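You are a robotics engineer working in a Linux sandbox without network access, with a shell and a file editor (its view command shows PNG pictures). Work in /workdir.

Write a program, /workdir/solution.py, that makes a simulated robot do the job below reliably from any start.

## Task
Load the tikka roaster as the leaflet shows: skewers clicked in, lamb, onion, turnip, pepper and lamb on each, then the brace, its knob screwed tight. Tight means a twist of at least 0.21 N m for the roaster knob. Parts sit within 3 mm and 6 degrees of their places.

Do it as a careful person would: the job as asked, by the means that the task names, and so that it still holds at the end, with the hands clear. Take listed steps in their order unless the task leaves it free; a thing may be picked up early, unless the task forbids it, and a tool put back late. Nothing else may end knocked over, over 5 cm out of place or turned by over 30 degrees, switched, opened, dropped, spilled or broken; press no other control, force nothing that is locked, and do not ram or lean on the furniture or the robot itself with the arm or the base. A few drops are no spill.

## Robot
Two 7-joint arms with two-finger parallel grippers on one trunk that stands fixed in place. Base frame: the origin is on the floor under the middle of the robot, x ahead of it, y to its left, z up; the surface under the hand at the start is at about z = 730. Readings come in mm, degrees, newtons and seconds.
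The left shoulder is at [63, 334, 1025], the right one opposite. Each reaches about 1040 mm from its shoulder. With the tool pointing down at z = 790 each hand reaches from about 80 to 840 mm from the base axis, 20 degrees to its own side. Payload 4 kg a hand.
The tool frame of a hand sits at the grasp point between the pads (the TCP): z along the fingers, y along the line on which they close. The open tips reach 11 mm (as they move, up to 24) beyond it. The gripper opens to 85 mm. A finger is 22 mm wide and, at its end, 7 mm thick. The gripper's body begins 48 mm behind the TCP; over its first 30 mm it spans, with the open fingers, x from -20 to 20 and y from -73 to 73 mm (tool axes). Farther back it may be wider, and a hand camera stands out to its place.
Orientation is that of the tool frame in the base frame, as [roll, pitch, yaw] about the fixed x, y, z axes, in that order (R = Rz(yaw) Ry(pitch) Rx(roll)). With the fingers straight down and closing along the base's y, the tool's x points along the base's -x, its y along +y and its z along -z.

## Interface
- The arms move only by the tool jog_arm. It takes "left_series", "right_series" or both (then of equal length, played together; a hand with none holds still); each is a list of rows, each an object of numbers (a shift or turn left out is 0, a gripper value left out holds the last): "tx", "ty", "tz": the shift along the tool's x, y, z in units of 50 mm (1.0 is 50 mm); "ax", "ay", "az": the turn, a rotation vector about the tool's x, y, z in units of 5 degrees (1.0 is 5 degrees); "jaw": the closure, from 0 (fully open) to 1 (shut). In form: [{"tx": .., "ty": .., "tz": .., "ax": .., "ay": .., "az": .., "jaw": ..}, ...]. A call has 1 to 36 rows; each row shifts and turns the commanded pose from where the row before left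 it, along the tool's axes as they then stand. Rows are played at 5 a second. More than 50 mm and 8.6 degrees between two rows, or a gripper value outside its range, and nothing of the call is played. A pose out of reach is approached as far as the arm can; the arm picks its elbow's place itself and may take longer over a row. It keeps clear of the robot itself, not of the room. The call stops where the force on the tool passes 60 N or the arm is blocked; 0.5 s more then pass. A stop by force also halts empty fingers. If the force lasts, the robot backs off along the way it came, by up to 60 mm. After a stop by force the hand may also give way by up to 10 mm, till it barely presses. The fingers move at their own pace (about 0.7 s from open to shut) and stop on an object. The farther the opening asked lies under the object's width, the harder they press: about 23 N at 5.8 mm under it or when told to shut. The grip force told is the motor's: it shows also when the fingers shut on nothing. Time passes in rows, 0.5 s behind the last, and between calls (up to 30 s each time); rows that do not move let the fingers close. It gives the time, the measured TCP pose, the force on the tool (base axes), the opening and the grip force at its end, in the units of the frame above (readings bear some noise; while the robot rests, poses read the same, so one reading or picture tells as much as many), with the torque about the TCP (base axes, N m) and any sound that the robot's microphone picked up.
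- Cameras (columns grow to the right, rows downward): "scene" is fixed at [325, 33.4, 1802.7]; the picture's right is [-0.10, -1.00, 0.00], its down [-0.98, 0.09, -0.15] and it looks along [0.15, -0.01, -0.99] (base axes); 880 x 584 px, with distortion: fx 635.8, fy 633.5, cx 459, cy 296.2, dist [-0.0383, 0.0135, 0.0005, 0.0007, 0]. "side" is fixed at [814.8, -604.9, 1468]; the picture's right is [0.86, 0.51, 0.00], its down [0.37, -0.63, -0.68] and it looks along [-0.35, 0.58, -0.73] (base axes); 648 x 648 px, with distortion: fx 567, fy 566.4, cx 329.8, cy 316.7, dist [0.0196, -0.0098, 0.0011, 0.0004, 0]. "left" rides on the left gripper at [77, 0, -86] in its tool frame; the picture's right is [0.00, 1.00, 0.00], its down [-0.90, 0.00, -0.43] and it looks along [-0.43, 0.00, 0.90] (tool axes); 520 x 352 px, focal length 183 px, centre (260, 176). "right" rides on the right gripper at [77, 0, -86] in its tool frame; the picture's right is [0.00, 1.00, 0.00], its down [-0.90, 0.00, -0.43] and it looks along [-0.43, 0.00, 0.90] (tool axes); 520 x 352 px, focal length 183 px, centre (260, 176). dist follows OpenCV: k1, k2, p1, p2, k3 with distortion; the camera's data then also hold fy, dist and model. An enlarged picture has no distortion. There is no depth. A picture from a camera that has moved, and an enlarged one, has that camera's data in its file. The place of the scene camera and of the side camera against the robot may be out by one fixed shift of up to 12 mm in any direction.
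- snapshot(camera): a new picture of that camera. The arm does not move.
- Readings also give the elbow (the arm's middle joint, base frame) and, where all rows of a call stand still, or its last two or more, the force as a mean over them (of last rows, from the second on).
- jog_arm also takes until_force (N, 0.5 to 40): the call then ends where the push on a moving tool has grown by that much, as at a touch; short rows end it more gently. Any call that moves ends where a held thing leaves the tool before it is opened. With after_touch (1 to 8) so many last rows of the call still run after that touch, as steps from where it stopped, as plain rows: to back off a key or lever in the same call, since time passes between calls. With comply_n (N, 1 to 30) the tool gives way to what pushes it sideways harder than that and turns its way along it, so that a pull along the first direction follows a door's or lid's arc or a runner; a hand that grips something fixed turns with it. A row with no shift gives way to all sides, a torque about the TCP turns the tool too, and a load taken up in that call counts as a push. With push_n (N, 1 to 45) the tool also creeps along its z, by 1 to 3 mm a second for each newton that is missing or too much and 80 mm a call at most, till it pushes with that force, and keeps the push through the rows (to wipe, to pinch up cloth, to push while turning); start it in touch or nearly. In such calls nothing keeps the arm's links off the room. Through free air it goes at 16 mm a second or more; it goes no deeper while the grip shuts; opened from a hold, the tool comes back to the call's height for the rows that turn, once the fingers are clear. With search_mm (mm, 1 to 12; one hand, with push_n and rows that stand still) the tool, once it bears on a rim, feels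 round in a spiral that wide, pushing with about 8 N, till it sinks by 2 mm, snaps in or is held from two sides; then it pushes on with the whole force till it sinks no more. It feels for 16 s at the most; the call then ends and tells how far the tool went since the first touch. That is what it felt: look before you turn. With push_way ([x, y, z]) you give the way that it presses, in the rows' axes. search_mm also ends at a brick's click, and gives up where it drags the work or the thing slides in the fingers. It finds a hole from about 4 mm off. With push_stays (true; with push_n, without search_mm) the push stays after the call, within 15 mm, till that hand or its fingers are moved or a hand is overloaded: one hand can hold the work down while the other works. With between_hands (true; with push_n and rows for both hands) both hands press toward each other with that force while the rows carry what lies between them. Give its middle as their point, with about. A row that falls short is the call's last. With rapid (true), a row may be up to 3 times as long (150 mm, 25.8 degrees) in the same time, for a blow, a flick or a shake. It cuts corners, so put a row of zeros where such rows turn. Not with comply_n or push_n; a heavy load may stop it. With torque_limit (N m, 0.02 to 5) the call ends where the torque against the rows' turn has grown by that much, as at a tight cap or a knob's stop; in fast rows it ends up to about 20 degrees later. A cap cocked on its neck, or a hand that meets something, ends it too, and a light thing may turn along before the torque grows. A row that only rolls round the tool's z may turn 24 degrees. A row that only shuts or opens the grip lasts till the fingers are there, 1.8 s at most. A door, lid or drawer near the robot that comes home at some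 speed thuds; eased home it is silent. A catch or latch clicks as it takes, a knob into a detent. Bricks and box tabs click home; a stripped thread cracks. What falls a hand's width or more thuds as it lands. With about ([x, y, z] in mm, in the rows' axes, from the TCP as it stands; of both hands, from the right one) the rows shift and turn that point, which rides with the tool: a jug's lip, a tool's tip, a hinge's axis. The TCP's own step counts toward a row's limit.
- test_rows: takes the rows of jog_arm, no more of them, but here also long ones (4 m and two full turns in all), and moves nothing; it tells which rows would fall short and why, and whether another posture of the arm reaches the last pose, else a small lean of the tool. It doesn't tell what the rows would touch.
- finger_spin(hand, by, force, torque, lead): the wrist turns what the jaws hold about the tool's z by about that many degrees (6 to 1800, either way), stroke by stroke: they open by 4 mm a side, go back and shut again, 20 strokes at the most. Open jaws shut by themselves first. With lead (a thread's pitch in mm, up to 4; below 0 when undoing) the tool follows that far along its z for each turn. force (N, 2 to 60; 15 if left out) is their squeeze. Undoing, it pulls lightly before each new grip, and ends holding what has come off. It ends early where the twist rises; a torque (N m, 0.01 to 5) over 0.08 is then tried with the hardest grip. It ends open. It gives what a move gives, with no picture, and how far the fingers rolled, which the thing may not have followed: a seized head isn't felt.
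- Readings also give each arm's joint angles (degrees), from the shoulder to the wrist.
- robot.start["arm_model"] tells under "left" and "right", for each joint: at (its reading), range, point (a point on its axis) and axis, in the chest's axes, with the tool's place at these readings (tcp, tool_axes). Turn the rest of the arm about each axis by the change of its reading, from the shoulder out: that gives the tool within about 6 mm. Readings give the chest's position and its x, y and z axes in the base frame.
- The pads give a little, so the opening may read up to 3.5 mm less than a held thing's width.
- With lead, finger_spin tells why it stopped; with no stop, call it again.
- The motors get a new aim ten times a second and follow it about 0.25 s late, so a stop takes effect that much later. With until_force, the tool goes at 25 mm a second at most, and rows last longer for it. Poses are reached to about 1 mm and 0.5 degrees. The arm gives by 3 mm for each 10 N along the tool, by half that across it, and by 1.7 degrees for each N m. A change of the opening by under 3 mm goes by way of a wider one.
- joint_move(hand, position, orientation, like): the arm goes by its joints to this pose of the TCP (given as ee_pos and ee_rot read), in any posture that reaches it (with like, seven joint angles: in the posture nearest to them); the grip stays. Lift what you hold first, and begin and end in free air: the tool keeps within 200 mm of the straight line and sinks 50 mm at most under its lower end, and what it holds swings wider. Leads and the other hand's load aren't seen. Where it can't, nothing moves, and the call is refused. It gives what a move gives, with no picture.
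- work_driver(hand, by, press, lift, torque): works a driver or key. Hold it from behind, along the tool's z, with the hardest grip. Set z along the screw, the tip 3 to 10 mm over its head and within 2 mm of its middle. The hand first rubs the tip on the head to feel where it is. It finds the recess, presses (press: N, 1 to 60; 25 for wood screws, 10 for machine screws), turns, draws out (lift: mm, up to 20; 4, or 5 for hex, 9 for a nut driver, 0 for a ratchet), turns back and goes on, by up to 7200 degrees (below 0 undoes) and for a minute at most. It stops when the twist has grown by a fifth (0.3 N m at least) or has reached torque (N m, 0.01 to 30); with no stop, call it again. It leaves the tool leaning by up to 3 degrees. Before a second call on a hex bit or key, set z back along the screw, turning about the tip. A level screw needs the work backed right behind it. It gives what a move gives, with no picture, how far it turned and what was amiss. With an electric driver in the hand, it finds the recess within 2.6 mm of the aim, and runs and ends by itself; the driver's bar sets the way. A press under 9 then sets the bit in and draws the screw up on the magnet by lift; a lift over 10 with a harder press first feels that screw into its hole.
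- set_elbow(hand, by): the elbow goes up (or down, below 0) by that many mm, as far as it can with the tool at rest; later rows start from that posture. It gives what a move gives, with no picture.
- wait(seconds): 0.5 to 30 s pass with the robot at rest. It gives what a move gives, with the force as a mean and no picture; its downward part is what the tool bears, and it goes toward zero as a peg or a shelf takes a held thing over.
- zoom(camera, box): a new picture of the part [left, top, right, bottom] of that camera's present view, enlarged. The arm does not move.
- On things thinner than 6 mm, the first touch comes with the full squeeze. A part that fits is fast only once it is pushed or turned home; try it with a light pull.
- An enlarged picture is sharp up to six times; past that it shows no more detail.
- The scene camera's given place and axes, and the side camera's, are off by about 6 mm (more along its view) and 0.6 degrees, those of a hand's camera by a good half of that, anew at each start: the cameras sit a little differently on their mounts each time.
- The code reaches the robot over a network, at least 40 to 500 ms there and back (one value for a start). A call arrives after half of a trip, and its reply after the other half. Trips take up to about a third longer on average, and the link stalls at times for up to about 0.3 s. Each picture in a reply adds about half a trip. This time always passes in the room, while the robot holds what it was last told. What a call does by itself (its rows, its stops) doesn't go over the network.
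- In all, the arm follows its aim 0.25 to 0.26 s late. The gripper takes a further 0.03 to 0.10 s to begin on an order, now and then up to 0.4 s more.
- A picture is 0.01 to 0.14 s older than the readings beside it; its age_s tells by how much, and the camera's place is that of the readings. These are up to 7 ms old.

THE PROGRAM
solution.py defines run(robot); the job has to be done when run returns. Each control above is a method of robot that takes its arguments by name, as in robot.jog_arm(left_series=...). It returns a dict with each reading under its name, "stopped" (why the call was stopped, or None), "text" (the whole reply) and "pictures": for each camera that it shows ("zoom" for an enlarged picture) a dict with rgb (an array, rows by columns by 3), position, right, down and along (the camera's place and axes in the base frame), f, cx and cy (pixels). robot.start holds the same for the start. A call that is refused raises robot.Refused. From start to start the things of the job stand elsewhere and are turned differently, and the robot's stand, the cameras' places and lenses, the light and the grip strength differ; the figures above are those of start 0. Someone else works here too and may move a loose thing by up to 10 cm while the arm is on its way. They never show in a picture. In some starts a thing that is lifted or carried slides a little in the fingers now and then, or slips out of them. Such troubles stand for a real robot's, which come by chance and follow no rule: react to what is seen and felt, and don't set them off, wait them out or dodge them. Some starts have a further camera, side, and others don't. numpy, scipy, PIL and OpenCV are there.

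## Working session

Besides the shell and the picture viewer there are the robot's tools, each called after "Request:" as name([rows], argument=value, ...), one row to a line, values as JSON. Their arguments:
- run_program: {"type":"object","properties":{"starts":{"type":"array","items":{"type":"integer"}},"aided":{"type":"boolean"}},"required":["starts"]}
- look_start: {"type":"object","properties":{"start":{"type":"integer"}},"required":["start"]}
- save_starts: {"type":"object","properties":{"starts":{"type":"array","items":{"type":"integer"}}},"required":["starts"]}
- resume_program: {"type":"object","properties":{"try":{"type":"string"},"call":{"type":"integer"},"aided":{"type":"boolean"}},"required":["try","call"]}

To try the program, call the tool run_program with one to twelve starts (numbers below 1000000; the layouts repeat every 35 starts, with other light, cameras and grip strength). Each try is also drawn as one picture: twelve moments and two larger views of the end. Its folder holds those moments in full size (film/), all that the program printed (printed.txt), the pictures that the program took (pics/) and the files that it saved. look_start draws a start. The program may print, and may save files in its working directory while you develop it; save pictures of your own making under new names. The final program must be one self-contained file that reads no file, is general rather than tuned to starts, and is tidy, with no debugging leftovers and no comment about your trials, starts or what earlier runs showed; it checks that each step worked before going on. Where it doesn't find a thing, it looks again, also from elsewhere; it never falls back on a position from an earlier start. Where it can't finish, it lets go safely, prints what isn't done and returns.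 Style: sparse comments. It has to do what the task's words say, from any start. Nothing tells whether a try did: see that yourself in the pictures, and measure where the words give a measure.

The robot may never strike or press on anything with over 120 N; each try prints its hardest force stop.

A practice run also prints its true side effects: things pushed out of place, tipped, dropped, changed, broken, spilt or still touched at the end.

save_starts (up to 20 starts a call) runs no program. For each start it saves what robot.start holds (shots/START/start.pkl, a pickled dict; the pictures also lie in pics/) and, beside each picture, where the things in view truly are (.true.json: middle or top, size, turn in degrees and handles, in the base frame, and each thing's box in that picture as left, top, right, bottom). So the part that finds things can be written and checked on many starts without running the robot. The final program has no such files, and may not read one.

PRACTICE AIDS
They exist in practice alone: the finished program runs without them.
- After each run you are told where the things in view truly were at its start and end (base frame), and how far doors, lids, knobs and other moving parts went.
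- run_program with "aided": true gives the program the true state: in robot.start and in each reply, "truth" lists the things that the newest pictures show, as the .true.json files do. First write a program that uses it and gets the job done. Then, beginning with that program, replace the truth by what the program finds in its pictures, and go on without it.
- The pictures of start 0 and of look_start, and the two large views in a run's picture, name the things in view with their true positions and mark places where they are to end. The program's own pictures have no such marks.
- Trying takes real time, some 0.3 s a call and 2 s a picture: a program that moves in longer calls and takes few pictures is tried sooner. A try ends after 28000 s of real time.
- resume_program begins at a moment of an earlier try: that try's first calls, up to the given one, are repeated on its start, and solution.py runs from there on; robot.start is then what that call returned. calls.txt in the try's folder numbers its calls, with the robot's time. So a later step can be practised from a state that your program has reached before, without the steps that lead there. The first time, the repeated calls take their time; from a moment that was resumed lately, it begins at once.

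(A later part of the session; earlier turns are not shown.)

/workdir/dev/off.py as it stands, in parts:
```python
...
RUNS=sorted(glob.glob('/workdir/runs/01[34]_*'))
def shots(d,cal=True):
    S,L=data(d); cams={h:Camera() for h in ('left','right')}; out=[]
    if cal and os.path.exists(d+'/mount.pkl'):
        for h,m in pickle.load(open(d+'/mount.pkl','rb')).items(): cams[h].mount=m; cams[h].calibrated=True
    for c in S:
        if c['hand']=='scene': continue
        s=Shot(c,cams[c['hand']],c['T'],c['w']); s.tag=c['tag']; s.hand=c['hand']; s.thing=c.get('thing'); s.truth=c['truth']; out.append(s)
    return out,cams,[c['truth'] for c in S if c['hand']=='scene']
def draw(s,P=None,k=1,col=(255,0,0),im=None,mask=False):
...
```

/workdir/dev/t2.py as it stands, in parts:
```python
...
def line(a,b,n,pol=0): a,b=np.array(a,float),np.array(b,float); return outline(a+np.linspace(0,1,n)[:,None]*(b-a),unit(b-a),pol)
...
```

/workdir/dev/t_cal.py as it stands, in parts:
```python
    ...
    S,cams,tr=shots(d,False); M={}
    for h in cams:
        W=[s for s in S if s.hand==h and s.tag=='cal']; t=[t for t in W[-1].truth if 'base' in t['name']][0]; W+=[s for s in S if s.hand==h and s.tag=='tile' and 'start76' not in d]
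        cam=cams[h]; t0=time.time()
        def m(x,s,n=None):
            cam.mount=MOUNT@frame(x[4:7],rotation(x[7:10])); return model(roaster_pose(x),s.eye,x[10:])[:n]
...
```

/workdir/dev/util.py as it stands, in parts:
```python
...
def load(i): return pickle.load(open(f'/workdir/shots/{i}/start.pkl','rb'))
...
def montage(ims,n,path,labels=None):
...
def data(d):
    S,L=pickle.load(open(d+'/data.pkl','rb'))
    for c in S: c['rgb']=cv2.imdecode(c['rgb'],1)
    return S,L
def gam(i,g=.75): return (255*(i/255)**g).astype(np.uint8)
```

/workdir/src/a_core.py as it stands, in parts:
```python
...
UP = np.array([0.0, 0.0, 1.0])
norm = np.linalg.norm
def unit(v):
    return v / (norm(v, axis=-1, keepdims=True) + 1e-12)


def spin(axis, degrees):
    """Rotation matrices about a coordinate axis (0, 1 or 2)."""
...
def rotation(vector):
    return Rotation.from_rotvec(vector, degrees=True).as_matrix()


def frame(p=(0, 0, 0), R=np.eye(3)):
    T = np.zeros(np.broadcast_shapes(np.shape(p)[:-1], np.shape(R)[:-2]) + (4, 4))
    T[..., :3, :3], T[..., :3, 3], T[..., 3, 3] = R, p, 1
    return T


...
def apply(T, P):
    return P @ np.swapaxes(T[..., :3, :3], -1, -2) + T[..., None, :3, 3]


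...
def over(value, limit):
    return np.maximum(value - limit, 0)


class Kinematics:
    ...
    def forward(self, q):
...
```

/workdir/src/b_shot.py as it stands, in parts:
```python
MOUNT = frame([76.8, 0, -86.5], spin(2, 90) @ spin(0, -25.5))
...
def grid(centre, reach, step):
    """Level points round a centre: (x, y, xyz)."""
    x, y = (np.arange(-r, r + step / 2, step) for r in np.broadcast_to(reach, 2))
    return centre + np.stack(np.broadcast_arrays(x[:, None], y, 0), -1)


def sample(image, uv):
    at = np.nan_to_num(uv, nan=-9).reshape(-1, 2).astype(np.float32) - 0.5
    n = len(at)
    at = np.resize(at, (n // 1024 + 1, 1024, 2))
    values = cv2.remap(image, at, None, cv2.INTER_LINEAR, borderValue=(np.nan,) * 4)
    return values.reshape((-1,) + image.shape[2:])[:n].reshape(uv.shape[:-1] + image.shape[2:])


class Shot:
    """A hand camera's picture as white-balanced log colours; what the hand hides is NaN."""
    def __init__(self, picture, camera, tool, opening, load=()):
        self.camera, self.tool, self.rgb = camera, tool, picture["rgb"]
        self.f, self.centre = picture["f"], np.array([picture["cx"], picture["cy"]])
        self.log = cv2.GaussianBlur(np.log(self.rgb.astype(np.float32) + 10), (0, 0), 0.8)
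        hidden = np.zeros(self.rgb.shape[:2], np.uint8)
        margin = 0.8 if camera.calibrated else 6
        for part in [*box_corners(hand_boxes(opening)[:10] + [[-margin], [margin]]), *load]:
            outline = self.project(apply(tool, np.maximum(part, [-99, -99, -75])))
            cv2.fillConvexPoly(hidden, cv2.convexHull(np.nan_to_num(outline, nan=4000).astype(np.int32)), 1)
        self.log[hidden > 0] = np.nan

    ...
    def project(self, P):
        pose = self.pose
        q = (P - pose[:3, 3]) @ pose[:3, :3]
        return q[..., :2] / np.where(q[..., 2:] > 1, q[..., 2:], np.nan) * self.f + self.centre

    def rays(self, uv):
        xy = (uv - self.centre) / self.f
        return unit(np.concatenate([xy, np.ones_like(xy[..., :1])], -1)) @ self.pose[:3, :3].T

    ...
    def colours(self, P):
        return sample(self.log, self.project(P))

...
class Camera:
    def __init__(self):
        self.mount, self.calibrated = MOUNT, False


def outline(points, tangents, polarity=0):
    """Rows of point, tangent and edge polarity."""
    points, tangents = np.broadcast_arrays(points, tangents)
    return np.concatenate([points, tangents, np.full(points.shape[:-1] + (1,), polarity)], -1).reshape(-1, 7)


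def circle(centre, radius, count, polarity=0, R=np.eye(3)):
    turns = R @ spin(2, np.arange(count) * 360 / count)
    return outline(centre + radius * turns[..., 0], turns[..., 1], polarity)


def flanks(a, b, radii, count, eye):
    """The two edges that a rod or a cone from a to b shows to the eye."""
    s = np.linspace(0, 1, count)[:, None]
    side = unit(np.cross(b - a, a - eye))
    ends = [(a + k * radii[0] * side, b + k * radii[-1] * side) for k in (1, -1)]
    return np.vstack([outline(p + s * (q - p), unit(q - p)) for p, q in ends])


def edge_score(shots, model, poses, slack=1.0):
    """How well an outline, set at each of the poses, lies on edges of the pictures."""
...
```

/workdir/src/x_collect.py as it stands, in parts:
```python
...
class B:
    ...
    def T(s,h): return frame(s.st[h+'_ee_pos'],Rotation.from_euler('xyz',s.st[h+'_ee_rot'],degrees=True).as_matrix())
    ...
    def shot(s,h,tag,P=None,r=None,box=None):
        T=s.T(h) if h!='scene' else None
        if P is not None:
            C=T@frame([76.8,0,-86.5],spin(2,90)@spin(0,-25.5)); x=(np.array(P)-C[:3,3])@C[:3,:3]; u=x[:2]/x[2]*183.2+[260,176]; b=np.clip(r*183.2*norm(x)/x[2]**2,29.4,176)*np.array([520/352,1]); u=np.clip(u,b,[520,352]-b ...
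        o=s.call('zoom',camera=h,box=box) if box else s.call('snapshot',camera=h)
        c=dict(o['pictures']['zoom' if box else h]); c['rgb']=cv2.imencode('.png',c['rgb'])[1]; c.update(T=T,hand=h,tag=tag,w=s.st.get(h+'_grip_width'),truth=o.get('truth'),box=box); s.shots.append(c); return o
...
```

```bash
cd /workdir/src; python3 - <<'E'
s=open('b_shot.py').read()
s=s.replace('''        self.log = cv2.GaussianBlur(np.log(self.rgb.astype(np.float32) + 10), (0, 0), 0.8)
''','''        self.log = cv2.GaussianBlur(np.log(self.rgb.astype(np.float32) + 10), (0, 0), 0.8) - camera.white
''').replace('''        self.mount, self.calibrated = MOUNT, False
''','''        self.mount, self.calibrated, self.white = MOUNT, False, np.zeros(3, np.float32)
''').replace('''def flanks(''','''def line(a, b, count, polarity=0):
    a, b = np.array(a, float), np.array(b, float)
    return outline(a + np.linspace(0, 1, count)[:, None] * (b - a), unit(b - a), polarity)


def polygon(corners, spacing):
    sides = zip(corners, np.roll(corners, -1, 0))
    return np.vstack([line(a, b, int(norm(b - a) / spacing) + 2)[1:-1] for a, b in sides])


def placed(T, model):
    return np.c_[apply(T, model[:, :3]), model[:, 3:6] @ T[:3, :3].T, model[:, 6]]


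def flanks(''').replace('''    s = np.linspace(0, 1, count)[:, None]
    side = unit(np.cross(b - a, a - eye))
    ends = [(a + k * radii[0] * side, b + k * radii[-1] * side) for k in (1, -1)]
    return np.vstack([outline(p + s * (q - p), unit(q - p)) for p, q in ends])
''','''    side = unit(np.cross(b - a, a - eye))
    return np.vstack([line(a + k * radii[0] * side, b + k * radii[-1] * side, count) for k in (1, -1)])
''')
s+='''

def flat_edges(shot, points):
    """The edges seen at a grid of level points, as doubled directions of length 0 to 1."""
    view = np.stack([cv2.GaussianBlur(c, (3, 3), 0.6) for c in np.moveaxis(shot.colours(points), -1, 0)], -1)
    gx, gy = np.gradient(view, axis=(0, 1))
    edges = ((gx + 1j * gy) ** 2).sum(-1)
    return edges / (np.abs(edges) + 1e-3)


def spread_over(values, kernel):
    return cv2.filter2D(np.nan_to_num(values).astype(np.float32), -1, kernel.astype(np.float32),
                        borderType=cv2.BORDER_CONSTANT)


def disc(outer, inner=0.0):
    r = norm(grid(np.zeros(3), int(outer) + 1, 1), axis=-1)
    kernel = (r <= outer) & (r >= inner)
    return kernel / kernel.sum()


def match_flat(shots, model, points, turns, bonus=0):
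    """Searches a grid of level points for a flat outline; returns its best pose and the score, 0 to 1."""
    step = points[1, 0, 0] - points[0, 0, 0]
    edges = np.array([flat_edges(shot, points) for shot in shots])
    edges = np.nansum(edges, 0) / np.maximum(np.isfinite(edges).sum(0), 1)
    best = (-np.inf, None)
    for turn in turns:
        m = placed(frame(R=spin(2, turn)), model)
        cells = np.round(m[:, :2] / step).astype(int)
        half = np.abs(cells).max(0)
        kernel = np.zeros(2 * half + 1, complex)
        np.add.at(kernel, tuple((cells + half).T), -(m[:, 3] + 1j * m[:, 4]) ** 2 / len(m))
        score = spread_over(edges.real, kernel.real) + spread_over(edges.imag, kernel.imag) + bonus
        at = np.unravel_index(score.argmax(), score.shape)
        if score[at] > best[0]:
            best = (score[at], frame(points[at], spin(2, turn)))
    return best[1], best[0]
'''
open('b_shot.py','w').write(s)
E
cat > c_things.py <<'E'


TABLE = 730.0
COUNTER, COUNTER_REACH = np.array([590.0, 110.0, TABLE]), (380, 520)
LAYERS = ["lamb", "onion", "turnip", "pepper", "lamb"]
SIZES = {"lamb": (33, 26), "onion": (34, 16), "turnip": (30.3, 21), "pepper": (35, 15)}
THIRDS = spin(2, np.array([0, 120, 240]))
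SOCKETS = THIRDS @ np.array([56.0, 0, 0])
RIM, BOSS, COLLAR, SHOULDER, STUD, ROD = 22.0, 19.2, 32.6, 152.0, 170.0, 133.5
LEAFLET = np.array([[0, 210, 0], [0, -210, 0], [0, -210, 297], [0, 210, 297]]) @ spin(1, 30).T
STAND = np.array([[25, 78, 0], [-25, 78, 0], [-25, -78, 0], [25, -78, 0]], float)


def coloured(name, log):
    red, yellow, light = log[..., 0] - log[..., 1], log[..., 1] - log[..., 2], log.mean(-1)
    green = yellow - 1.2 * red
    return {"lamb": lambda: (red > 0.36) & (yellow > 0.2),
            "onion": lambda: (green < -0.1) & (yellow < -0.02) & (light > -1.1),
            "turnip": lambda: (green > 0.09) & (np.abs(red) < 0.115) & (light > -0.7),
            "pepper": lambda: red < -0.25,
            "wood": lambda: (np.abs(red - 0.2) < 0.1) & (green > 0.05) & (yellow > 0.22),
            "board": lambda: (red > 0.4) & (np.abs(yellow - 0.1) < 0.1),
            "black": lambda: (light < -0.65) & (np.abs(red) < 0.2) & (np.abs(yellow) < 0.2),
            "bare": lambda: (np.abs(green) < 0.08) & (np.abs(red) < 0.12) & (light > -0.65)}[name]()


def colour_share(name, shots, points):
    """For each point, the share of the pictures that show this colour there; NaN where none shows it."""
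    views = np.array([shot.colours(points) for shot in shots])
    seen = np.isfinite(views[..., 0]).sum(0)
    return coloured(name, views).sum(0) / np.where(seen, seen, np.nan)


def spot_score(share, spot, round_it):
    def mean(kernel):
        return spread_over(share, kernel) / np.maximum(spread_over(np.isfinite(share), kernel), 0.4)
    return mean(spot) - mean(round_it)


def brace_outline():
    arm = np.vstack([line([17, 6, 0], [45, 6, 0], 10), line([17, -6, 0], [45, -6, 0], 10),
                     circle(SOCKETS[0], 4, 10), np.delete(circle(SOCKETS[0], 11, 24), range(10, 15), 0),
                     circle(np.zeros(3), 16, 36)[3:10]])
    return np.vstack([circle(np.zeros(3), 4.5, 12)] + [placed(frame(R=R), arm) for R in THIRDS])


def find_wall(shots):
    points = grid(COUNTER + [0, 470, 0], (350, 200), 2)
    return match_flat(shots, line([-300, 0, 0], [300, 0, 0], 150), points, np.arange(-4, 4.1, 0.25))


def find_leaflet(shots):
    model = polygon(LEAFLET, 12)
    foot = match_flat(shots, line(*LEAFLET[:2], 100), grid(COUNTER + [220, -60, 6], (130, 400), 2), np.arange(-6, 6.1, 0.5))[0]
    poses = foot @ frame(grid(np.zeros(3), (15, 200), 3).reshape(-1, 3))
    scores = edge_score(shots, model, poses, 2.5)
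    return poses[scores.argmax()], scores.max()


def find_dish(shots, centre=COUNTER, reach=COUNTER_REACH):
    points = grid(np.r_[centre[:2], TABLE + RIM], reach, 4)
    score = spot_score(colour_share("black", shots, points), disc(23, 18), disc(29, 26))
    return points[np.unravel_index(score.argmax(), score.shape)] - RIM * UP, score.max()


def find_knob(shots):
    points = grid(COUNTER + 14 * UP, COUNTER_REACH, 2)
    score = spot_score(colour_share("black", shots, points), disc(7), disc(16, 12))
    return points[np.unravel_index(score.argmax(), score.shape)], score.max()


def find_stand(shots):
    points = grid(COUNTER + 18 * UP, COUNTER_REACH, 2)
    wood = spread_over(colour_share("wood", shots, points), disc(16))
    return match_flat(shots, polygon(STAND, 3), points, np.arange(0, 180, 3), np.minimum(wood, 0.25) - 0.25)


def find_brace(shots):
    return match_flat(shots, brace_outline(), grid(COUNTER + 22.4 * UP, COUNTER_REACH, 2), np.arange(0, 120, 4))


def find_pieces(shot, kind, points):
    """Middles of the patches of this kind's colour and size among a grid of level points."""
    step = points[1, 0, 0] - points[0, 0, 0]
    ray = points - shot.eye
    mask = coloured(kind, shot.colours(points)) & (norm(ray[..., :2], axis=-1) < -1.3 * ray[..., 2])
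    mask = (spread_over(mask, disc(8 / step)) > 0.55).astype(np.uint8)
    count, labels, stats, _ = cv2.connectedComponentsWithStats(mask)
    return [points[labels == i].mean(0) for i in range(1, count)
            if 350 < stats[i, 4] * step ** 2 < 3000 and max(stats[i, 2:4]) * step < 80]
E
cd ../dev; python3 - <<'E'
s=open('off.py').read()
s=s.replace("    for c in S:\n        if c['hand']=='scene'","""    for h in cams:
        G=grid(np.array([380,100,730.]),(110,330),8); cams[h].white=np.nanmedian(np.vstack([Shot(c,cams[h],c['T'],c['w']).colours(G).reshape(-1,3) for c in S if c['hand']==h and c['tag']=='survey']),0).astype(np.float32)
    for c in S:\n        if c['hand']=='scene'""")
open('off.py','w').write(s)
E
cat > t3.py <<'E'
from off import *
def f(o): return '%s %.2f'%((np.r_[o[0][:2,3],np.degrees(np.arctan2(o[0][1,0],o[0][0,0]))] if o[0].ndim==2 else o[0][:2]).round().astype(int),o[1])
for d in RUNS:
    S,cams,tr=shots(d); W=[s for s in S if s.tag=='survey']; T=[s for s in S if s.tag=='tile']; t0=time.time()
    print(d[-3:],'wall',f(find_wall(W[:2])),'leaf',f(find_leaflet(W)),'dish',f(find_dish(W)),'knob',f(find_knob(T)),'stand',f(find_stand(T)),'brace',f(find_brace(T)),'%.1f'%(time.time()-t0))
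    o=[]
    for k in SIZES:
        D=[p for s in T for p in find_pieces(s,k,grid(COUNTER+14*UP,COUNTER_REACH,2))]; P=np.array([t['centre'] for t in tr[0] if k in t['name']])
        E=norm(np.array(D)[:,None,:2]-P[:,:2],axis=2)
        o+=[('MISS',k,p) for p in P[E.min(0)>15]]+[(k,p[:2].round()) for p in np.array(D)[E.min(1)>15]]
    if o: print('    ',*o)
E
python3 t3.py | sed 's/array//g'
```

```text
t35 wall [640 490   0] 0.93 leaf [778   4   0] 0.92 dish [574  82] 0.94 knob [754 414] 0.85 stand [ 728 -164  177] 0.76 brace [744 294  60] 0.72 10.1
t40 wall [638 490   0] 0.96 leaf [780 -20   1] 0.90 dish [574  82] 0.95 knob [716 158] 0.95 stand [ 732 -168    0] 0.76 brace [720 284  44] 0.63 10.2
     ('turnip', ([ 655., -388.])) ('turnip', ([ 739., -400.]))
t44 wall [640 490   0] 0.92 leaf [776   4   0] 0.84 dish [566  90] 0.98 knob [686 238] 0.98 stand [726 -84   3] 0.78 brace [800 318  64] 0.76 9.1
t57 wall [540 492   0] 0.89 leaf [784 -34   0] 0.92 dish [574  86] 0.95 knob [796 406] 0.81 stand [ 718 -144  177] 0.77 brace [728 296  60] 0.67 9.1
     ('lamb', ([ 718., -350.]))
109 wall [638 492   0] 0.93 leaf [780   0   0] 0.92 dish [566  90] 0.98 knob [366 146] 0.96 stand [ 736 -166    0] 0.81 brace [708 290  48] 0.70 11.2
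     ('turnip', ([ 637., -387.])) ('turnip', ([ 669., -394.]))
125 wall [638 492   0] 0.87 leaf [778   4   0] 0.90 dish [590  86] 0.99 knob [730 116] 0.79 stand [ 726 -144  174] 0.76 brace [758 302  68] 0.65 10.2
     ('lamb', ([633., 338.]))
t36 wall [640 492   0] 0.95 leaf [782  -2   0] 0.90 dish [558  74] 0.95 knob [698  50] 1.00 stand [ 722 -116    6] 0.79 brace [774 316  28] 0.70 10.5
     ('turnip', ([ 636., -388.]))
t46 wall [640 490   0] 0.88 leaf [780   7   0] 0.87 dish [618  90] 0.97 knob [670 424] 1.00 stand [ 728 -194    6] 0.82 brace [804 316  84] 0.70 10.3
t49 wall [640 490   0] 0.94 leaf [784  21   0] 0.81 dish [590  90] 0.99 knob [724 144] 0.99 stand [ 736 -164    3] 0.76 brace [748 348  40] 0.62 11.0
     ('lamb', ([630., 352.])) ('onion', ([ 410., -182.]))
t66 wall [540 578   0] 0.91 leaf [778 106   0] 0.83 dish [574 194] 0.89 knob [716 266] 0.95 stand [728 -52 177] 0.78 brace [704 392  52] 0.72 10.8
     ('MISS', 'lamb', ([302., 345., 743.])) ('lamb', ([ 641., -221.]))
t67 wall [640 490   0] 0.90 leaf [778   4   0] 0.93 dish [414  86] 0.90 knob [830 282] 0.95 stand [ 712 -228    0] 0.79 brace [744 306  60] 0.72 10.5
     ('turnip', ([ 638., -383.])) ('turnip', ([ 676., -389.]))
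t69 wall [640 540   0] 0.86 leaf [778  56   0] 0.95 dish [574 130] 0.93 knob [788 424] 0.81 stand [ 718 -122    3] 0.76 brace [772 376  80] 0.67 10.3
     ('lamb', ([ 805., -388.]))
t72 wall [632 538   0] 0.89 leaf [778  55   0] 0.85 dish [570 130] 0.97 knob [736 198] 0.97 stand [ 736 -114    0] 0.81 brace [746 356  56] 0.70 9.8
     ('lamb', ([346., 301.])) ('lamb', ([ 803., -386.]))
t76 wall [640 490   0] 0.96 leaf [778   7   0] 0.88 dish [562  78] 0.96 knob [732 232] 0.94 stand [ 730 -162  174] 0.76 brace [770 340  60] 0.63 10.7
     ('pepper', ([ 367., -169.]))
t82 wall [640 490   0] 0.91 leaf [776  19   0] 0.89 dish [586  94] 0.98 knob [328 160] 0.93 stand [ 726 -120  171] 0.80 brace [748 332  60] 0.75 10.8
     ('pepper', ([ 387., -176.]))
t85 wall [640 490   0] 0.87 leaf [778   6   0] 0.92 dish [574  82] 0.97 knob [960 408] 0.86 stand [ 724 -124    6] 0.72 brace [744 304  60] 0.74 10.4
     ('turnip', ([ 676., -391.]))
```

```bash
cd /workdir/dev; cat > t2.py <<'E'
from off import *
S,cams,tr=shots('../runs/014_start66'); ims=[draw(s,np.array([302,345,743.])) for s in S if s.tag=='tile'][:1]
s=[s for s in S if s.tag=='tile'][0]; c=s.colours(grid(np.array([302,345,743.]),12,8)); print(c[...,0]-c[...,1],c[...,1]-c[...,2])
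S,cams,tr=shots('../runs/014_start85'); ims+=[draw(s,np.array([960,408,743.])) for s in S if s.tag=='survey'][:2]
montage(ims,3,'../v/a.jpg')
E
python3 t2.py
```

```text
[[0.43 0.43 0.52 0.41]
 [0.56 0.48 0.93 0.45]
 [0.46 0.4  0.47 0.46]
 [0.5  0.54 0.54 0.38]] [[ 0.2  -0.02  0.23 -0.06]
 [ 0.32  0.04  0.31  0.03]
 [ 0.29 -0.04  0.09  0.11]
 [ 0.21  0.46  0.39  0.23]]
```

View /workdir/v/a.jpg

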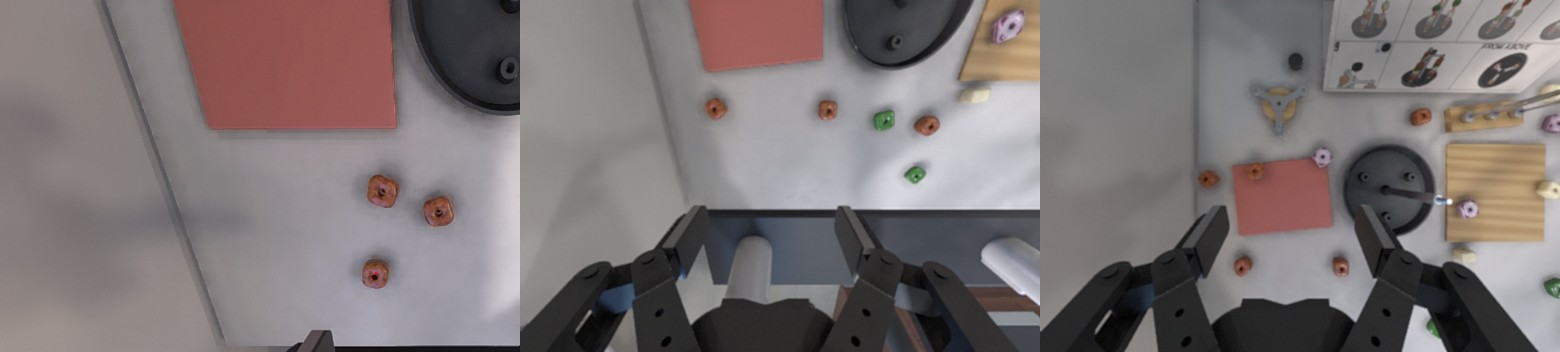

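```bash
cd /workdir/src; python3 - <<'E'
s=open('c_things.py').read()
s=s.replace('''(red > 0.36) & (yellow > 0.2),''','''(red > 0.33) & (yellow > -0.15) & (np.abs(yellow - 0.8 * red + 0.38) > 0.085),''')
s=s.replace('''(red > 0.4) & (np.abs(yellow - 0.1) < 0.1),''','''(red > 0.4) & (np.abs(yellow - 0.8 * red + 0.38) < 0.085),''')
s+='''

def piece_signs(shot, kind, near):
    """The planes from the eye that graze the piece, as normals, and the ray to its hole if one shows."""
    scale, uv = shot.scale(near), shot.project(near)
    if not np.isfinite(uv).all():
        return np.zeros((0, 3)), None
    cells = grid(np.zeros(3), 40, 0.5)[..., :2]
    view = sample(shot.log, uv + cells * scale)
    away = norm(cells, axis=-1)
    mask = (spread_over(coloured(kind, view) & (away < 34), disc(5)) > 0.45).astype(np.uint8)
    labels = cv2.connectedComponents(mask)[1]
    votes = np.bincount(labels[(away < 15) & (mask > 0)], minlength=2)
    if votes.max() < 400:
        return np.zeros((0, 3)), None
    mask = np.isin(labels, np.flatnonzero(votes > 150))
    hull = cv2.convexHull(np.argwhere(mask)[:, ::-1].astype(np.int32))
    corners = hull[:, 0, ::-1]
    outward = spin(2, np.arange(0, 360, 12))[:, :2, 0]
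    extreme = corners[(corners @ outward.T).argmax(0)]
    at = uv + (cells[tuple(extreme.T)] + 0.25 * outward) * scale
    clear = np.isfinite(sample(shot.log, at + 2.5 * scale * outward)[:, 0])
    normals = unit(np.cross(shot.rays(at + outward[:, ::-1] * [-1, 1]), shot.rays(at)))

    inside = cv2.fillConvexPoly(np.zeros(mask.shape, np.uint8), hull, 1)
    light = np.where(inside, view[..., 1 if kind == "pepper" else 0], np.nan)
    rim = spread_over(light, disc(15, 10)) / np.maximum(spread_over(np.isfinite(light), disc(15, 10)), 0.1)
    dark = np.where(spread_over(inside, disc(13)) > 0.93, rim - spread_over(light, disc(6)), 0)
    peak = np.unravel_index(dark.argmax(), dark.shape)
    shot.dbg=(view,inside,peak,dark[peak])
    return normals[clear], shot.rays(uv + cells[peak] * scale) if dark[peak] > 0.15 else None


SHAPE={"lamb": (17.3, 13.2, 1.3), "onion": (17, 8, 1.2), "turnip": (15.3, 10.5, 1.15), "pepper": (17.8, 7.5, 1.3)}
def piece_extent(kind, directions):
    a,c,q=SHAPE[kind]
    return (np.abs(directions * [a,a,c]) ** q).sum(-1) ** (1 / q)


def fit_piece(shots, kind, near, signs=None):
    """The pose of a piece (z along its hole) from its outlines and its hole; also how far they miss, in mm."""
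    signs = signs or [piece_signs(shot, kind, near) for shot in shots]
    normals = np.vstack([n for n, _ in signs])
    if len(normals) < 12 * len(shots):
        return None, np.inf
    offsets = np.concatenate([n @ shot.eye for shot, (n, _) in zip(shots, signs)])
    mouth = SIZES[kind][1] / 2 - 2.5

    def misses(R, centre):
        found = [centre @ normals.T + piece_extent(kind, normals @ R) - offsets]
        for shot, (_, hole) in zip(shots, signs):
            facing = (R[..., 2] * unit(shot.eye - centre)).sum(-1, keepdims=True)
            if hole is None:
                found += [6 * over(np.abs(facing), 0.5)] * 2
            else:
                found += [np.cross(hole, centre + np.sign(facing) * mouth * R[..., 2] - shot.eye)] * 2
        return np.concatenate(found, -1)

    turns = np.array([spin(2, heading) @ spin(1, lean) @ spin(2, np.arange(0, 90, 10) - heading)
                      for lean in range(0, 91, 15) for heading in range(0, 360, 15)]).reshape(-1, 3, 3)
    weak = 0.02 * np.eye(3)
    centres = ((offsets - piece_extent(kind, normals @ turns)) @ normals + near @ weak) @ np.linalg.inv(normals.T @ normals + weak)
    best = np.log1p(misses(turns, centres) ** 2).sum(-1).argmin()
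    fit = least_squares(lambda x: np.r_[misses(rotation(x[3:]) @ turns[best], x[:3]), (x[:3] - near) / 15],
                        np.r_[centres[best], 0, 0, 0], loss="cauchy", f_scale=0.8, x_scale=[1, 1, 1, 4, 4, 4])
    R = rotation(fit.x[3:]) @ turns[best]
    return frame(fit.x[:3], R if R[2, 2] > 0 else R @ spin(0, 180)), np.percentile(np.abs(fit.fun[:len(normals)]), 75)
'''
open('c_things.py','w').write(s)
E
cd ../dev; cat > t4.py <<'E'
from off import *
import collections
D=[]
for d in RUNS:
    S,cams,tr=shots(d); W=[s for s in S if s.tag.startswith('piece ')]
    for i in range(0,len(W),3):
        t=W[i].thing; k=t['name'].split()[1]; c=np.array(t['centre']); near=c+[2,-2,0]; near[2]=745
        sg=[piece_signs(s,k,near) for s in W[i:i+3]]
        for s in W[i:i+3]: s.log=s.rgb=None
        D.append((d[-3:],t,k,near,W[i:i+3],sg))
pickle.dump(D,open('/tmp/pieces.pkl','wb'))
E
cat > t5.py <<'E'
from off import *
D=pickle.load(open('/tmp/pieces.pkl','rb')); st={k:[] for k in SIZES}; ims=[]
use=eval(sys.argv[1])
for d,t,k,near,W,sg in D:
    T,e=fit_piece([W[i] for i in use],k,near,[sg[i] for i in use])
    if T is None: print(d,k,'none'); continue
    lean=np.degrees(np.arccos(T[2,2])); dy=(np.degrees(np.arctan2(T[1,0],T[0,0]))-t['yaw']+45)%90-45; dp=T[:3,3]-t['centre']; dl=lean-min(t['tilt'],180-t['tilt'])
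    if t['tilt']<3: st[k].append(np.r_[dp,dl,dy,e])
    bad=abs(dl)>9 or norm(dp[:2])>2.2 or abs(dp[2])>3.5 or e>1
    if t['tilt']>3 or bad: print(d,k,t['tilt'],'lean %.0f'%lean,dp.round(1),'e %.2f'%e,np.array([s.dbg[3] for s in W]),'BAD'*int(bad))
    if bad:
        for s in W:
            v,ins,pk,_=s.dbg; im=gam(np.nan_to_num(np.exp(v)*150).clip(0,255)).copy(); cv2.drawContours(im,cv2.findContours(ins,0,2)[0],-1,(0,255,255)); cv2.circle(im,(int(pk[1]),int(pk[0])),2,(255,255,0)); ims.append(im)
for k,v in st.items(): print(k,len(v),np.mean(v,0),np.std(v,0))
if ims: montage(ims[:45],9,'../v/a.jpg')
E
export OMP_NUM_THREADS=1 OPENBLAS_NUM_THREADS=1; python3 t4.py; time python3 t5.py '(0,1,2)'
```

```text
t35 lamb 90 lean 86 [-0.1 -0.2 -0.3] e 0.82 [0.13 0.12 0.15] 
t35 lamb 0 lean 1 [ 0.  -0.2 -4.1] e 1.27 [1.49 1.09 0.76] BAD
t35 lamb 0 lean 10 [-0.   1.3 -4.8] e 0.94 [0.79 1.04 1.17] BAD
t35 lamb 0 lean 14 [ 0.5  1.6 -5.1] e 1.61 [0.72 0.97 1.22] BAD
t40 lamb 24 lean 28 [-0.4  0.5 -2.5] e 1.31 [1.23 1.11 1.25] BAD
t40 lamb 0 lean 3 [-0.3  0.1 -3.1] e 1.44 [1.68 1.03 1.09] BAD
t40 lamb 0 lean 72 [-0.1 -0.1  0.1] e 1.09 [1.87 1.22 1.15] BAD
t40 lamb 0 lean 75 [-0.2  1.2  1. ] e 1.27 [1.35 0.82 0.79] BAD
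t40 turnip 90 lean 90 [ 0.3  0.1 -1. ] e 0.35 [0.02 0.02 0.02] 
t44 lamb 92 lean 90 [ 0.4  0.1 -2.8] e 0.89 [0.12 0.17 0.13] 
t44 lamb 0 lean 3 [ 0.7  0.9 -4.9] e 1.06 [1.4  0.97 0.88] BAD
t44 lamb 0 lean 15 [ 1.   1.5 -5.1] e 1.60 [0.69 0.98 1.13] BAD
t44 turnip 90 lean 89 [ 0.5 -0.  -0.2] e 0.57 [0.01 0.01 0.01] 
t57 lamb 59 lean 61 [-0.9  0.1 -3.7] e 0.91 [0.47 0.31 0.82] BAD
t57 lamb 88 lean 89 [-1.1  0.2 -1.9] e 0.70 [0.14 0.17 0.13] 
t57 lamb 0 lean 15 [-0.1  2.5 -6.4] e 1.21 [0.94 1.18 1.47] BAD
t57 lamb 0 lean 3 [ 0.8  0.4 -6.7] e 1.59 [1.39 0.99 0.76] BAD
t57 onion 28 lean 33 [0.1 0.4 0.8] e 0.38 [1.22 1.29 0.81] 
t57 lamb 0 lean 2 [ 0.  -0.6 -5.1] e 2.11 [1.55 1.13 0.91] BAD
t57 onion 0 lean 10 [-0.1  0.5 -0.3] e 0.55 [1.34 1.27 1.84] BAD
109 lamb 0 lean 1 [ 1.1 -0.2 -5.8] e 2.07 [1.38 1.03 0.74] BAD
109 lamb 0 lean 16 [ 1.5 -1.2 -5.2] e 1.38 [0.99 1.24 1.45] BAD
109 lamb 0 lean 14 [ 1.1  1.  -3.5] e 1.28 [0.69 0.89 1.11] BAD
109 lamb 0 lean 16 [-0.3  2.3 -3.8] e 1.79 [0.74 1.   1.18] BAD
109 turnip 23 lean 19 [ 0.   0.3 -0.1] e 0.41 [1.04 0.81 1.17] 
125 lamb 0 lean 11 [-0.3  1.5 -3.7] e 0.96 [0.77 0.95 1.21] BAD
125 lamb 0 lean 1 [ 0.2 -0.6 -3.4] e 1.50 [1.55 1.14 0.9 ] BAD
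125 lamb 0 lean 11 [ 0.6  1.7 -4.7] e 1.00 [0.77 1.03 1.15] BAD
125 lamb 0 lean 15 [ 0.4  2.4 -6.4] e 1.06 [0.66 0.93 1.01] BAD
125 onion 36 lean 39 [-0.9  0.3 -1.1] e 0.36 [1.16 1.05 1.35] 
t36 lamb 88 lean 86 [-0.4  0.4 -0.1] e 0.71 [0.11 0.17 0.16] 
t36 lamb 0 lean 2 [-0.5 -0.2 -3.7] e 1.12 [1.49 1.11 0.73] BAD
t36 lamb 0 lean 15 [-0.9  1.4 -4.8] e 1.11 [0.84 1.14 1.36] BAD
t36 lamb 0 lean 9 [ 0.2  0.7 -3.5] e 0.92 [0.7  0.97 1.28] BAD
t36 onion 0 lean 28 [-0.8  0.5  2.6] e 0.55 [1.12 0.94 1.48] BAD
t46 lamb 0 lean 10 [-0.7  1.7 -3.3] e 0.86 [0.81 1.05 1.28] BAD
t46 lamb 0 lean 0 [-0.1 -0.9 -4.6] e 2.15 [1.66 1.29 0.89] BAD
t46 lamb 0 lean 14 [-0.3  2.5 -6. ] e 1.53 [0.76 1.06 1.17] BAD
t46 pepper 0 lean 15 [-0.4  0.4  0.2] e 0.48 [1.26 1.16 1.67] BAD
t46 lamb 0 lean 2 [-0.2 -0.8 -6. ] e 1.57 [1.24 0.66 0.81] BAD
t49 lamb 21 lean 27 [ 0.8  0.7 -2.9] e 1.44 [1.22 1.27 1.13] BAD
t49 lamb 0 lean 2 [-0.   0.1 -3.6] e 1.49 [1.35 0.81 0.82] BAD
t49 lamb 0 lean 14 [-1.3  2.  -4.1] e 0.82 [0.8  1.11 1.26] BAD
t49 lamb 0 lean 1 [ 0.6 -0.2 -4.9] e 2.15 [1.41 1.   0.86] BAD
t49 turnip 27 lean 31 [-0.2 -0.7 -1.7] e 0.53 [1.15 1.22 0.77] 
t49 lamb 0 lean 0 [-0.5 -0.8 -4.5] e 2.10 [1.23 0.86 0.64] BAD
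t66 lamb 0 lean 15 [-0.1  3.2 -6.8] e 1.30 [0.81 1.13 1.24] BAD
t66 turnip 0 lean 13 [ 0.5 -0.9 -2.3] e 0.50 [0.78 0.89 1.37] BAD
t66 lamb 0 lean 3 [-0.4 -0.1 -6.1] e 1.86 [1.58 1.02 1.08] BAD
t67 lamb 0 lean 0 [-0.6 -0.4 -4.7] e 1.29 [1.45 1.03 0.77] BAD
t67 lamb 0 lean 16 [-1.4  3.4 -7.1] e 1.45 [1.19 1.45 1.61] BAD
t67 lamb 0 lean 1 [-0.2  0.1 -6.4] e 2.17 [1.5  1.   0.79] BAD
t67 lamb 0 lean 1 [ 0.  -0.4 -4.1] e 1.36 [1.47 1.01 0.84] BAD
t67 turnip 0 lean 10 [-0.2  0.9 -2.5] e 0.31 [1.09 1.12 1.94] BAD
t69 lamb 88 lean 88 [-0.5  0.2  0.3] e 0.89 [0.14 0.16 0.11] 
t69 turnip 0 lean 11 [ 1.  -0.1 -1.4] e 0.43 [0.72 0.77 1.31] BAD
t69 lamb 0 lean 10 [ 0.3  1.6 -2.6] e 0.97 [0.76 1.04 1.24] BAD
t69 lamb 0 lean 1 [-0.3 -1.1 -4.5] e 1.94 [1.91 1.37 1.08] BAD
t72 lamb 0 lean 3 [ 0.8 -0.  -4.6] e 1.30 [1.79 1.14 1.06] BAD
t72 lamb 0 lean 11 [ 0.1  1.7 -4.5] e 0.90 [0.73 1.02 1.2 ] BAD
t72 lamb 0 lean 13 [ 1.   2.1 -5.9] e 0.99 [0.76 1.06 1.19] BAD
t72 lamb 0 lean 13 [ 0.6  2.4 -4.7] e 1.17 [0.7  0.91 0.95] BAD
t72 turnip 30 lean 31 [ 0.6 -0.6 -3.9] e 0.56 [0.98 0.99 0.95] BAD
t72 turnip 0 lean 11 [ 0.6  0.5 -1. ] e 0.40 [0.76 0.72 0.96] BAD
t76 turnip 90 lean 86 [ 0.4 -0.7 -1.9] e 0.73 [0.03 0.02 0.06] 
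t76 lamb 0 lean 11 [-0.5  1.4 -3.6] e 0.92 [0.91 1.18 1.37] BAD
t76 lamb 0 lean 2 [ 0.1  0.1 -4.1] e 1.57 [1.6  1.17 0.9 ] BAD
t76 lamb 0 lean 1 [-0.1 -1.  -7.6] e 1.93 [1.49 1.17 0.72] BAD
t82 lamb 92 lean 88 [-0.4 -0.6 -2.8] e 1.01 [0.15 0.15 0.17] BAD
t82 lamb 0 lean 15 [ 1.   1.9 -5.5] e 1.32 [0.82 1.19 1.11] BAD
t82 lamb 0 lean 14 [ 1.7  1.4 -4.1] e 1.48 [0.81 1.02 1.21] BAD
t82 lamb 0 lean 0 [-0.2  0.8 -6.9] e 1.82 [1.35 0.88 0.84] BAD
t85 lamb 0 lean 2 [-0.9  0.4 -4.3] e 1.33 [1.49 1.08 0.87] BAD
t85 lamb 0 lean 18 [ 0.3  2.3 -4.6] e 1.45 [0.84 1.12 1.22] BAD
t85 lamb 0 lean 73 [ 0.1 -0.8 -0. ] e 1.11 [1.48 1.02 0.89] BAD
t85 turnip 90 lean 90 [ 0.1 -0.5  0.4] e 0.47 [0.02 0.02 0.03] 
lamb 52 [ 0.06  0.79 -4.52 11.42  0.4   1.39] [ 0.65  1.2   1.68 16.44  2.37  0.39]
onion 20 [-0.15  0.15  0.39  5.18 -0.07  0.4 ] [0.33 0.41 0.81 5.64 0.61 0.1 ]
turnip 23 [ 0.03  0.16 -1.1   4.96  0.08  0.41] [0.44 0.41 1.23 3.67 0.63 0.07]
pepper 14 [-0.24 -0.13  0.68  3.72  0.05  0.46] [0.37 0.51 0.77 3.45 0.59 0.09]
real	0m11.145s
user	0m9.494s
sys	0m1.395s
```

```bash
cd /workdir/dev; cat > t6.py <<'E'
from off import *
D=pickle.load(open('/tmp/pieces.pkl','rb'))
for kind in SIZES:
    E=[d for d in D if d[2]==kind and d[1]['tilt']<3]; print(kind,E[0][1]['size'],set(d[1]['centre'][2] for d in E))
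    def res(p):
        out=[]
        for d,t,k,near,W,sg in E:
            n=np.vstack([a for a,b in sg]); off=np.concatenate([a@s.eye for s,(a,b) in zip(W,sg)]); m=n@spin(2,t['yaw'])
            h=(np.abs(m*[p[0],p[1],p[2]])**p[3]).sum(-1)**(1/p[3]); z=(730 if t['centre'][2]-SIZES[k][1]/2<735 else 739)+SIZES[k][1]/2
            r=z*n[:,2]+h-off; r=r-n[:,:2]@np.linalg.lstsq(n[:,:2],r)[0]; out.append(r)
        return np.concatenate(out)
    o=least_squares(res,[17,17,10,1.3],loss='cauchy',f_scale=.5); print(o.x,np.median(abs(o.fun)))
    o=least_squares(lambda p:res([p[0],p[0],SIZES[kind][1]/2,p[1]]),[17,1.3],loss='cauchy',f_scale=.5); print(o.x,np.median(abs(o.fun)))
    A=[]
    for d,t,k,near,W,sg in E:
        c=np.array(t['centre'],float)
        for s,(n,h) in zip(W,sg):
            v=unit(s.eye-c); ang=np.degrees(np.arccos(v[2])); p=s.eye+h*(c[2]-s.eye[2])/h[2]; A.append((ang,-(p-c)[:2]@unit(v[:2])))
    A=np.array(A); print([(b,A[abs(A[:,0]-b)<2.5,1].mean().round(1),A[abs(A[:,0]-b)<2.5,1].std().round(1)) for b in range(0,40,5) if (abs(A[:,0]-b)<2.5).any()])
E
python3 t6.py | sed 's/np.float64//g'
```

```text
lamb [34.0, 33.0, 26.0] {752.0, 743.0}
[17.3  16.78 18.29  1.51] 0.396097277948229
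[16.86  1.41] 0.46647165212846176
[(0, (-0.2), (0.4)), (5, (-0.4), (0.4)), (10, (1.0), (0.7)), (20, (4.1), (0.4)), (25, (5.1), (0.4))]
onion [34.0, 34.0, 16.0] {738.0, 747.0}
[17.47 17.39  9.29  1.27] 0.23210751624165082
[17.41  1.26] 0.24135080900464345
[(0, (0.0), (0.2)), (5, (0.0), (0.4)), (10, (0.3), (0.5)), (15, (1.3), (0.7)), (20, (1.6), (0.5)), (25, (2.6), (0.6))]
turnip [30.0, 31.0, 21.0] {740.0, 749.0}
[15.62 15.67 10.32  1.23] 0.2161152471526684
[15.66  1.23] 0.21333027308877206
[(0, (-0.1), (0.2)), (5, (-0.2), (0.4)), (10, (0.6), (0.6)), (15, (1.8), (0.4)), (20, (3.0), (1.0)), (25, (4.5), (0.5))]
pepper [35.0, 36.0, 15.0] {737.0, 746.0}
[17.52 18.01  8.87  1.33] 0.2422820500559446
[17.77  1.32] 0.2708664410958761
[(0, (0.2), (0.2)), (5, (-0.0), (0.3)), (10, (0.3), (0.6)), (15, (1.7), (0.6)), (20, (2.1), (1.1)), (25, (2.0), (0.0))]
```

```bash
cd /workdir/src; python3 - <<'E'
s=open('c_things.py').read()
a=s.index('SHAPE={'); b=s.index('def fit_piece')
s=s[:a]+'''SHAPES = {"lamb": (17.0, 13.2, 1.5, 1.15), "onion": (17.4, 8.3, 1.27, 1.2), "turnip": (15.6, 10.5, 1.23, 1.2),
          "pepper": (17.8, 7.8, 1.33, 1.25)}


def piece_extent(kind, directions):
    """How far a piece, a box with round corners and edges, reaches in these directions of its own frame."""
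    half_width, half_height, corners, edges = SHAPES[kind]
    across = half_width * norm(directions[..., :2], corners, axis=-1)
    return (across ** edges + np.abs(half_height * directions[..., 2]) ** edges) ** (1 / edges)


'''+s[b:]
s=s.replace('''                found += [np.cross(hole, centre + np.sign(facing) * mouth * R[..., 2] - shot.eye)] * 2
''','''                depth = np.sign(facing) * mouth * np.clip((np.sqrt(over(1, facing ** 2)) - 0.08) / 0.22, 0, 1)
                found += [np.cross(hole, centre + depth * R[..., 2] - shot.eye)] * 2
''').replace("mouth = SIZES[kind][1] / 2 - 2.5","mouth = SIZES[kind][1] / 2 - 2").replace("dark[peak] > 0.15","dark[peak] > 0.25")
open('c_things.py','w').write(s)
E
cd ../dev; python3 t4.py; cat > t6.py <<'E'
from off import *
D=pickle.load(open('/tmp/pieces.pkl','rb'))
for kind in SIZES:
  E=[d for d in D if d[2]==kind]
  for it in range(2):
    Rs=[spin(2,t['yaw']) if t['tilt']<3 else fit_piece(W,k,near,sg)[0][:3,:3] for d,t,k,near,W,sg in E]
    def res(p):
        out=[]; SHAPES[kind]=tuple(p)
        for (d,t,k,near,W,sg),R in zip(E,Rs):
            n=np.vstack([a for a,b in sg]); off=np.concatenate([a@s.eye for s,(a,b) in zip(W,sg)])
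            r=(t['centre'][2]+.2)*n[:,2]+piece_extent(k,n@R)-off; r=r-n[:,:2]@np.linalg.lstsq(n[:,:2],r)[0]; out.append(r)
        return np.r_[np.concatenate(out),(p[1]-SIZES[kind][1]/2-.3)*np.ones(100)]
    o=least_squares(res,SHAPES[kind],loss='cauchy',f_scale=.5,bounds=([0,0,1,1],[30,30,2,2])); SHAPES[kind]=tuple(o.x)
  print(kind,o.x,np.median(abs(o.fun)))
E
python3 t6.py
```

```text
lamb [16.8  13.42  1.49  1.26] 0.38181983194556324
onion [17.43  8.3   1.27  1.24] 0.2206156647227715
turnip [15.6  10.88  1.22  1.24] 0.21277491392871184
pepper [17.74  7.8   1.33  1.25] 0.2465801320794867
```

```bash
cd /workdir/src; python3 - <<'E'
s=open('c_things.py').read()
a=s.index('SHAPES = {'); b=s.index('def piece_extent')
s=s[:a]+'''SHAPES = {"lamb": (16.8, 13.4, 1.49), "onion": (17.4, 8.3, 1.27), "turnip": (15.6, 10.8, 1.22), "pepper": (17.7, 7.8, 1.33)}


'''+s[b:]
s=s.replace("half_width, half_height, corners, edges = SHAPES[kind]","half_width, half_height, corners = SHAPES[kind]").replace("(across ** edges + np.abs(half_height * directions[..., 2]) ** edges) ** (1 / edges)","(across ** 1.25 + np.abs(half_height * directions[..., 2]) ** 1.25) ** 0.8")
open('c_things.py','w').write(s)
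E
cd ../dev; sed -i "s/if t\['tilt'\]>3 or bad: print/if bad: print/; s/or e>1$/or e>1.3/; s/abs(dl)>9/abs(dl)>10/; s/abs(dp\[2\])>3.5/abs(dp[2])>4/" t5.py; python3 t5.py '(0,2)' | tail -12;  python3 t5.py '(0,1,2)'
```

```text
t36 onion 0 lean 16 [-0.9  0.4 -1.1] e 0.60 [1.12 0.94 1.48] BAD
t46 lamb 0 lean 4 [-0.2 -0.7  4. ] e 0.60 [0.81 1.05 1.28] BAD
t46 pepper 0 lean 15 [-0.4  0.2 -0.9] e 0.34 [1.26 1.16 1.67] BAD
t49 lamb 0 lean 13 [-1.4  0.1  1.3] e 0.37 [0.8  1.11 1.26] BAD
t69 pepper 0 lean 14 [-0.5  0.2  2.1] e 0.48 [1.   1.   1.38] BAD
t76 lamb 0 lean 3 [ 0.7 -0.4  4. ] e 0.51 [0.91 1.18 1.37] BAD
t82 onion 0 lean 15 [-0.5  0.7  1.2] e 0.46 [1.22 1.12 1.72] BAD
t85 lamb 0 lean 11 [ 0.2  0.3 -0.2] e 0.48 [0.84 1.12 1.22] BAD
lamb 52 [-0.05 -0.1   1.31  4.35  0.03  0.49] [0.53 0.57 1.4  3.01 1.25 0.07]
onion 20 [-0.19  0.1   0.96  5.43 -0.    0.33] [0.33 0.39 0.96 4.2  0.54 0.1 ]
turnip 23 [-0.1   0.13  0.96  3.1   0.01  0.23] [0.32 0.3  1.37 1.47 0.55 0.07]
pepper 14 [-0.24 -0.13  1.33  6.51 -0.15  0.36] [0.39 0.52 1.21 4.35 0.57 0.06]
t44 lamb 0 lean 10 [0.4 0.3 2.1] e 0.46 [1.4  0.97 0.88] BAD
109 lamb 0 lean 13 [-0.2  0.9  0.7] e 0.40 [0.74 1.   1.18] BAD
t36 onion 0 lean 26 [-0.8  0.4  2.8] e 0.59 [1.12 0.94 1.48] BAD
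t46 pepper 0 lean 13 [-0.3  0.1  0.4] e 0.39 [1.26 1.16 1.67] BAD
t49 lamb 0 lean 11 [-1.4 -0.1  1.6] e 0.39 [0.8  1.11 1.26] BAD
t85 lamb 0 lean 11 [0.2 0.4 0.5] e 0.52 [0.84 1.12 1.22] BAD
lamb 52 [-0.07 -0.09  1.17  4.1   0.06  0.53] [0.48 0.53 1.08 2.79 1.47 0.1 ]
onion 20 [-0.15  0.12  0.88  4.02 -0.06  0.37] [0.31 0.4  0.7  5.15 0.49 0.1 ]
turnip 23 [-0.11  0.14  1.09  2.88 -0.02  0.27] [0.35 0.29 1.14 1.6  0.56 0.06]
pepper 14 [-0.24 -0.16  1.39  4.73 -0.02  0.38] [0.39 0.51 0.79 3.02 0.4  0.06]
```

View /workdir/v/a.jpg

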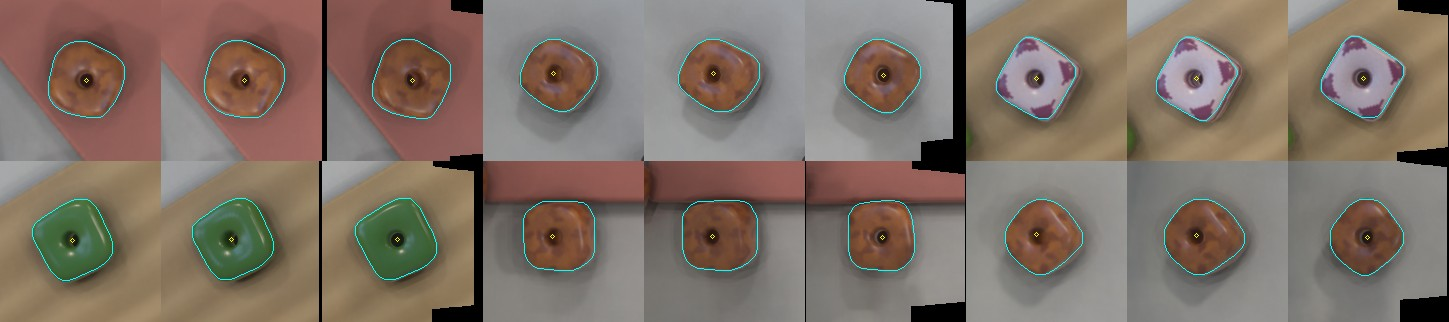

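```bash
cd /workdir/dev; cat > t7.py <<'E'
from off import *
def tp(r,h): return frame(r[h+'_ee_pos'],Rotation.from_euler('xyz',r[h+'_ee_rot'],degrees=True).as_matrix())
def follow(k,q,A,B,n=12,w=np.ones(7)):
    T0=k.forward(q)[2]; d=B[:3,3]-A[:3,3]; rv=Rotation.from_matrix(B[:3,:3]@A[:3,:3].T).as_rotvec(degrees=True)
    for s in np.linspace(0,1,n+1)[1:]:
      for _ in range(2):
        T=k.forward(q+np.vstack([np.zeros(7),np.eye(7)*.01]))[2]
        e=np.c_[(T0[:3,3]+s*d-T[:,:3,3])/5,Rotation.from_matrix(rotation(rv*s)@T0[:3,:3]@T[:,:3,:3].transpose(0,2,1)).as_rotvec(degrees=True)]
        J=(e[0]-e[1:]).T/.01; q=q+w*(np.linalg.pinv(J*w)@e[0])
    return q
E=[];F=[]
for d in RUNS[:8]:
    S,L=data(d); K={h:Kinematics(s,[0,0,1024.8]) for h,s in (('left',1),('right',-1))}; last=None
    for n,k,r,t in L:
        if n=='jog_arm':
            h=list(k)[0][:-7]; q0=np.array(last[h+'_joint angles']); q1=np.array(r[h+'_joint angles'])
            E.append(follow(K[h],q0,tp(last,h),tp(r,h))-q1); F.append(q1-q0)
        if 'left_ee_pos' in r: last=r
E=np.array(E); print(len(E),E.std(0),abs(E).max(0),np.std(F,0))
L=pickle.load(open('../runs/010_start3/log.pkl','rb'))+pickle.load(open('../runs/007_start3/log.pkl','rb')); last=None
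for n,k,r,_ in L:
    if n=='jog_arm' and last and r['t']>last['t']:
        h=list(k)[0][:-7]; q0=np.array(last[h+'_joint angles']); q1=np.array(r[h+'_joint angles'])
        if abs(q1-q0).max()>25: print(h,(q1-q0).round(),(follow(K[h],q0,tp(last,h),tp(r,h),30)-q1).round())
    if 'left_ee_pos' in r: last=r
E
python3 t7.py
```

```text
252 [0.37 0.15 0.63 0.22 0.42 0.21 0.34] [1.23 0.76 1.94 0.87 1.27 1.23 0.92] [ 5.35  8.07  3.32 11.17  4.91 17.1   5.26]
right [ 22.   3.  11.  32. -23. -71. -48.] [-1.  0. -1. -0. -1.  0.  1.]
left [ -2.   6.  21.   1.  -4.  -9. -66.] [ 1.  1.  0. -1. -0.  0. -0.]
left [  8.  38.  20. -43. -13.   5. -74.] [-0.  1. -0. -1.  0.  0. -0.]
```

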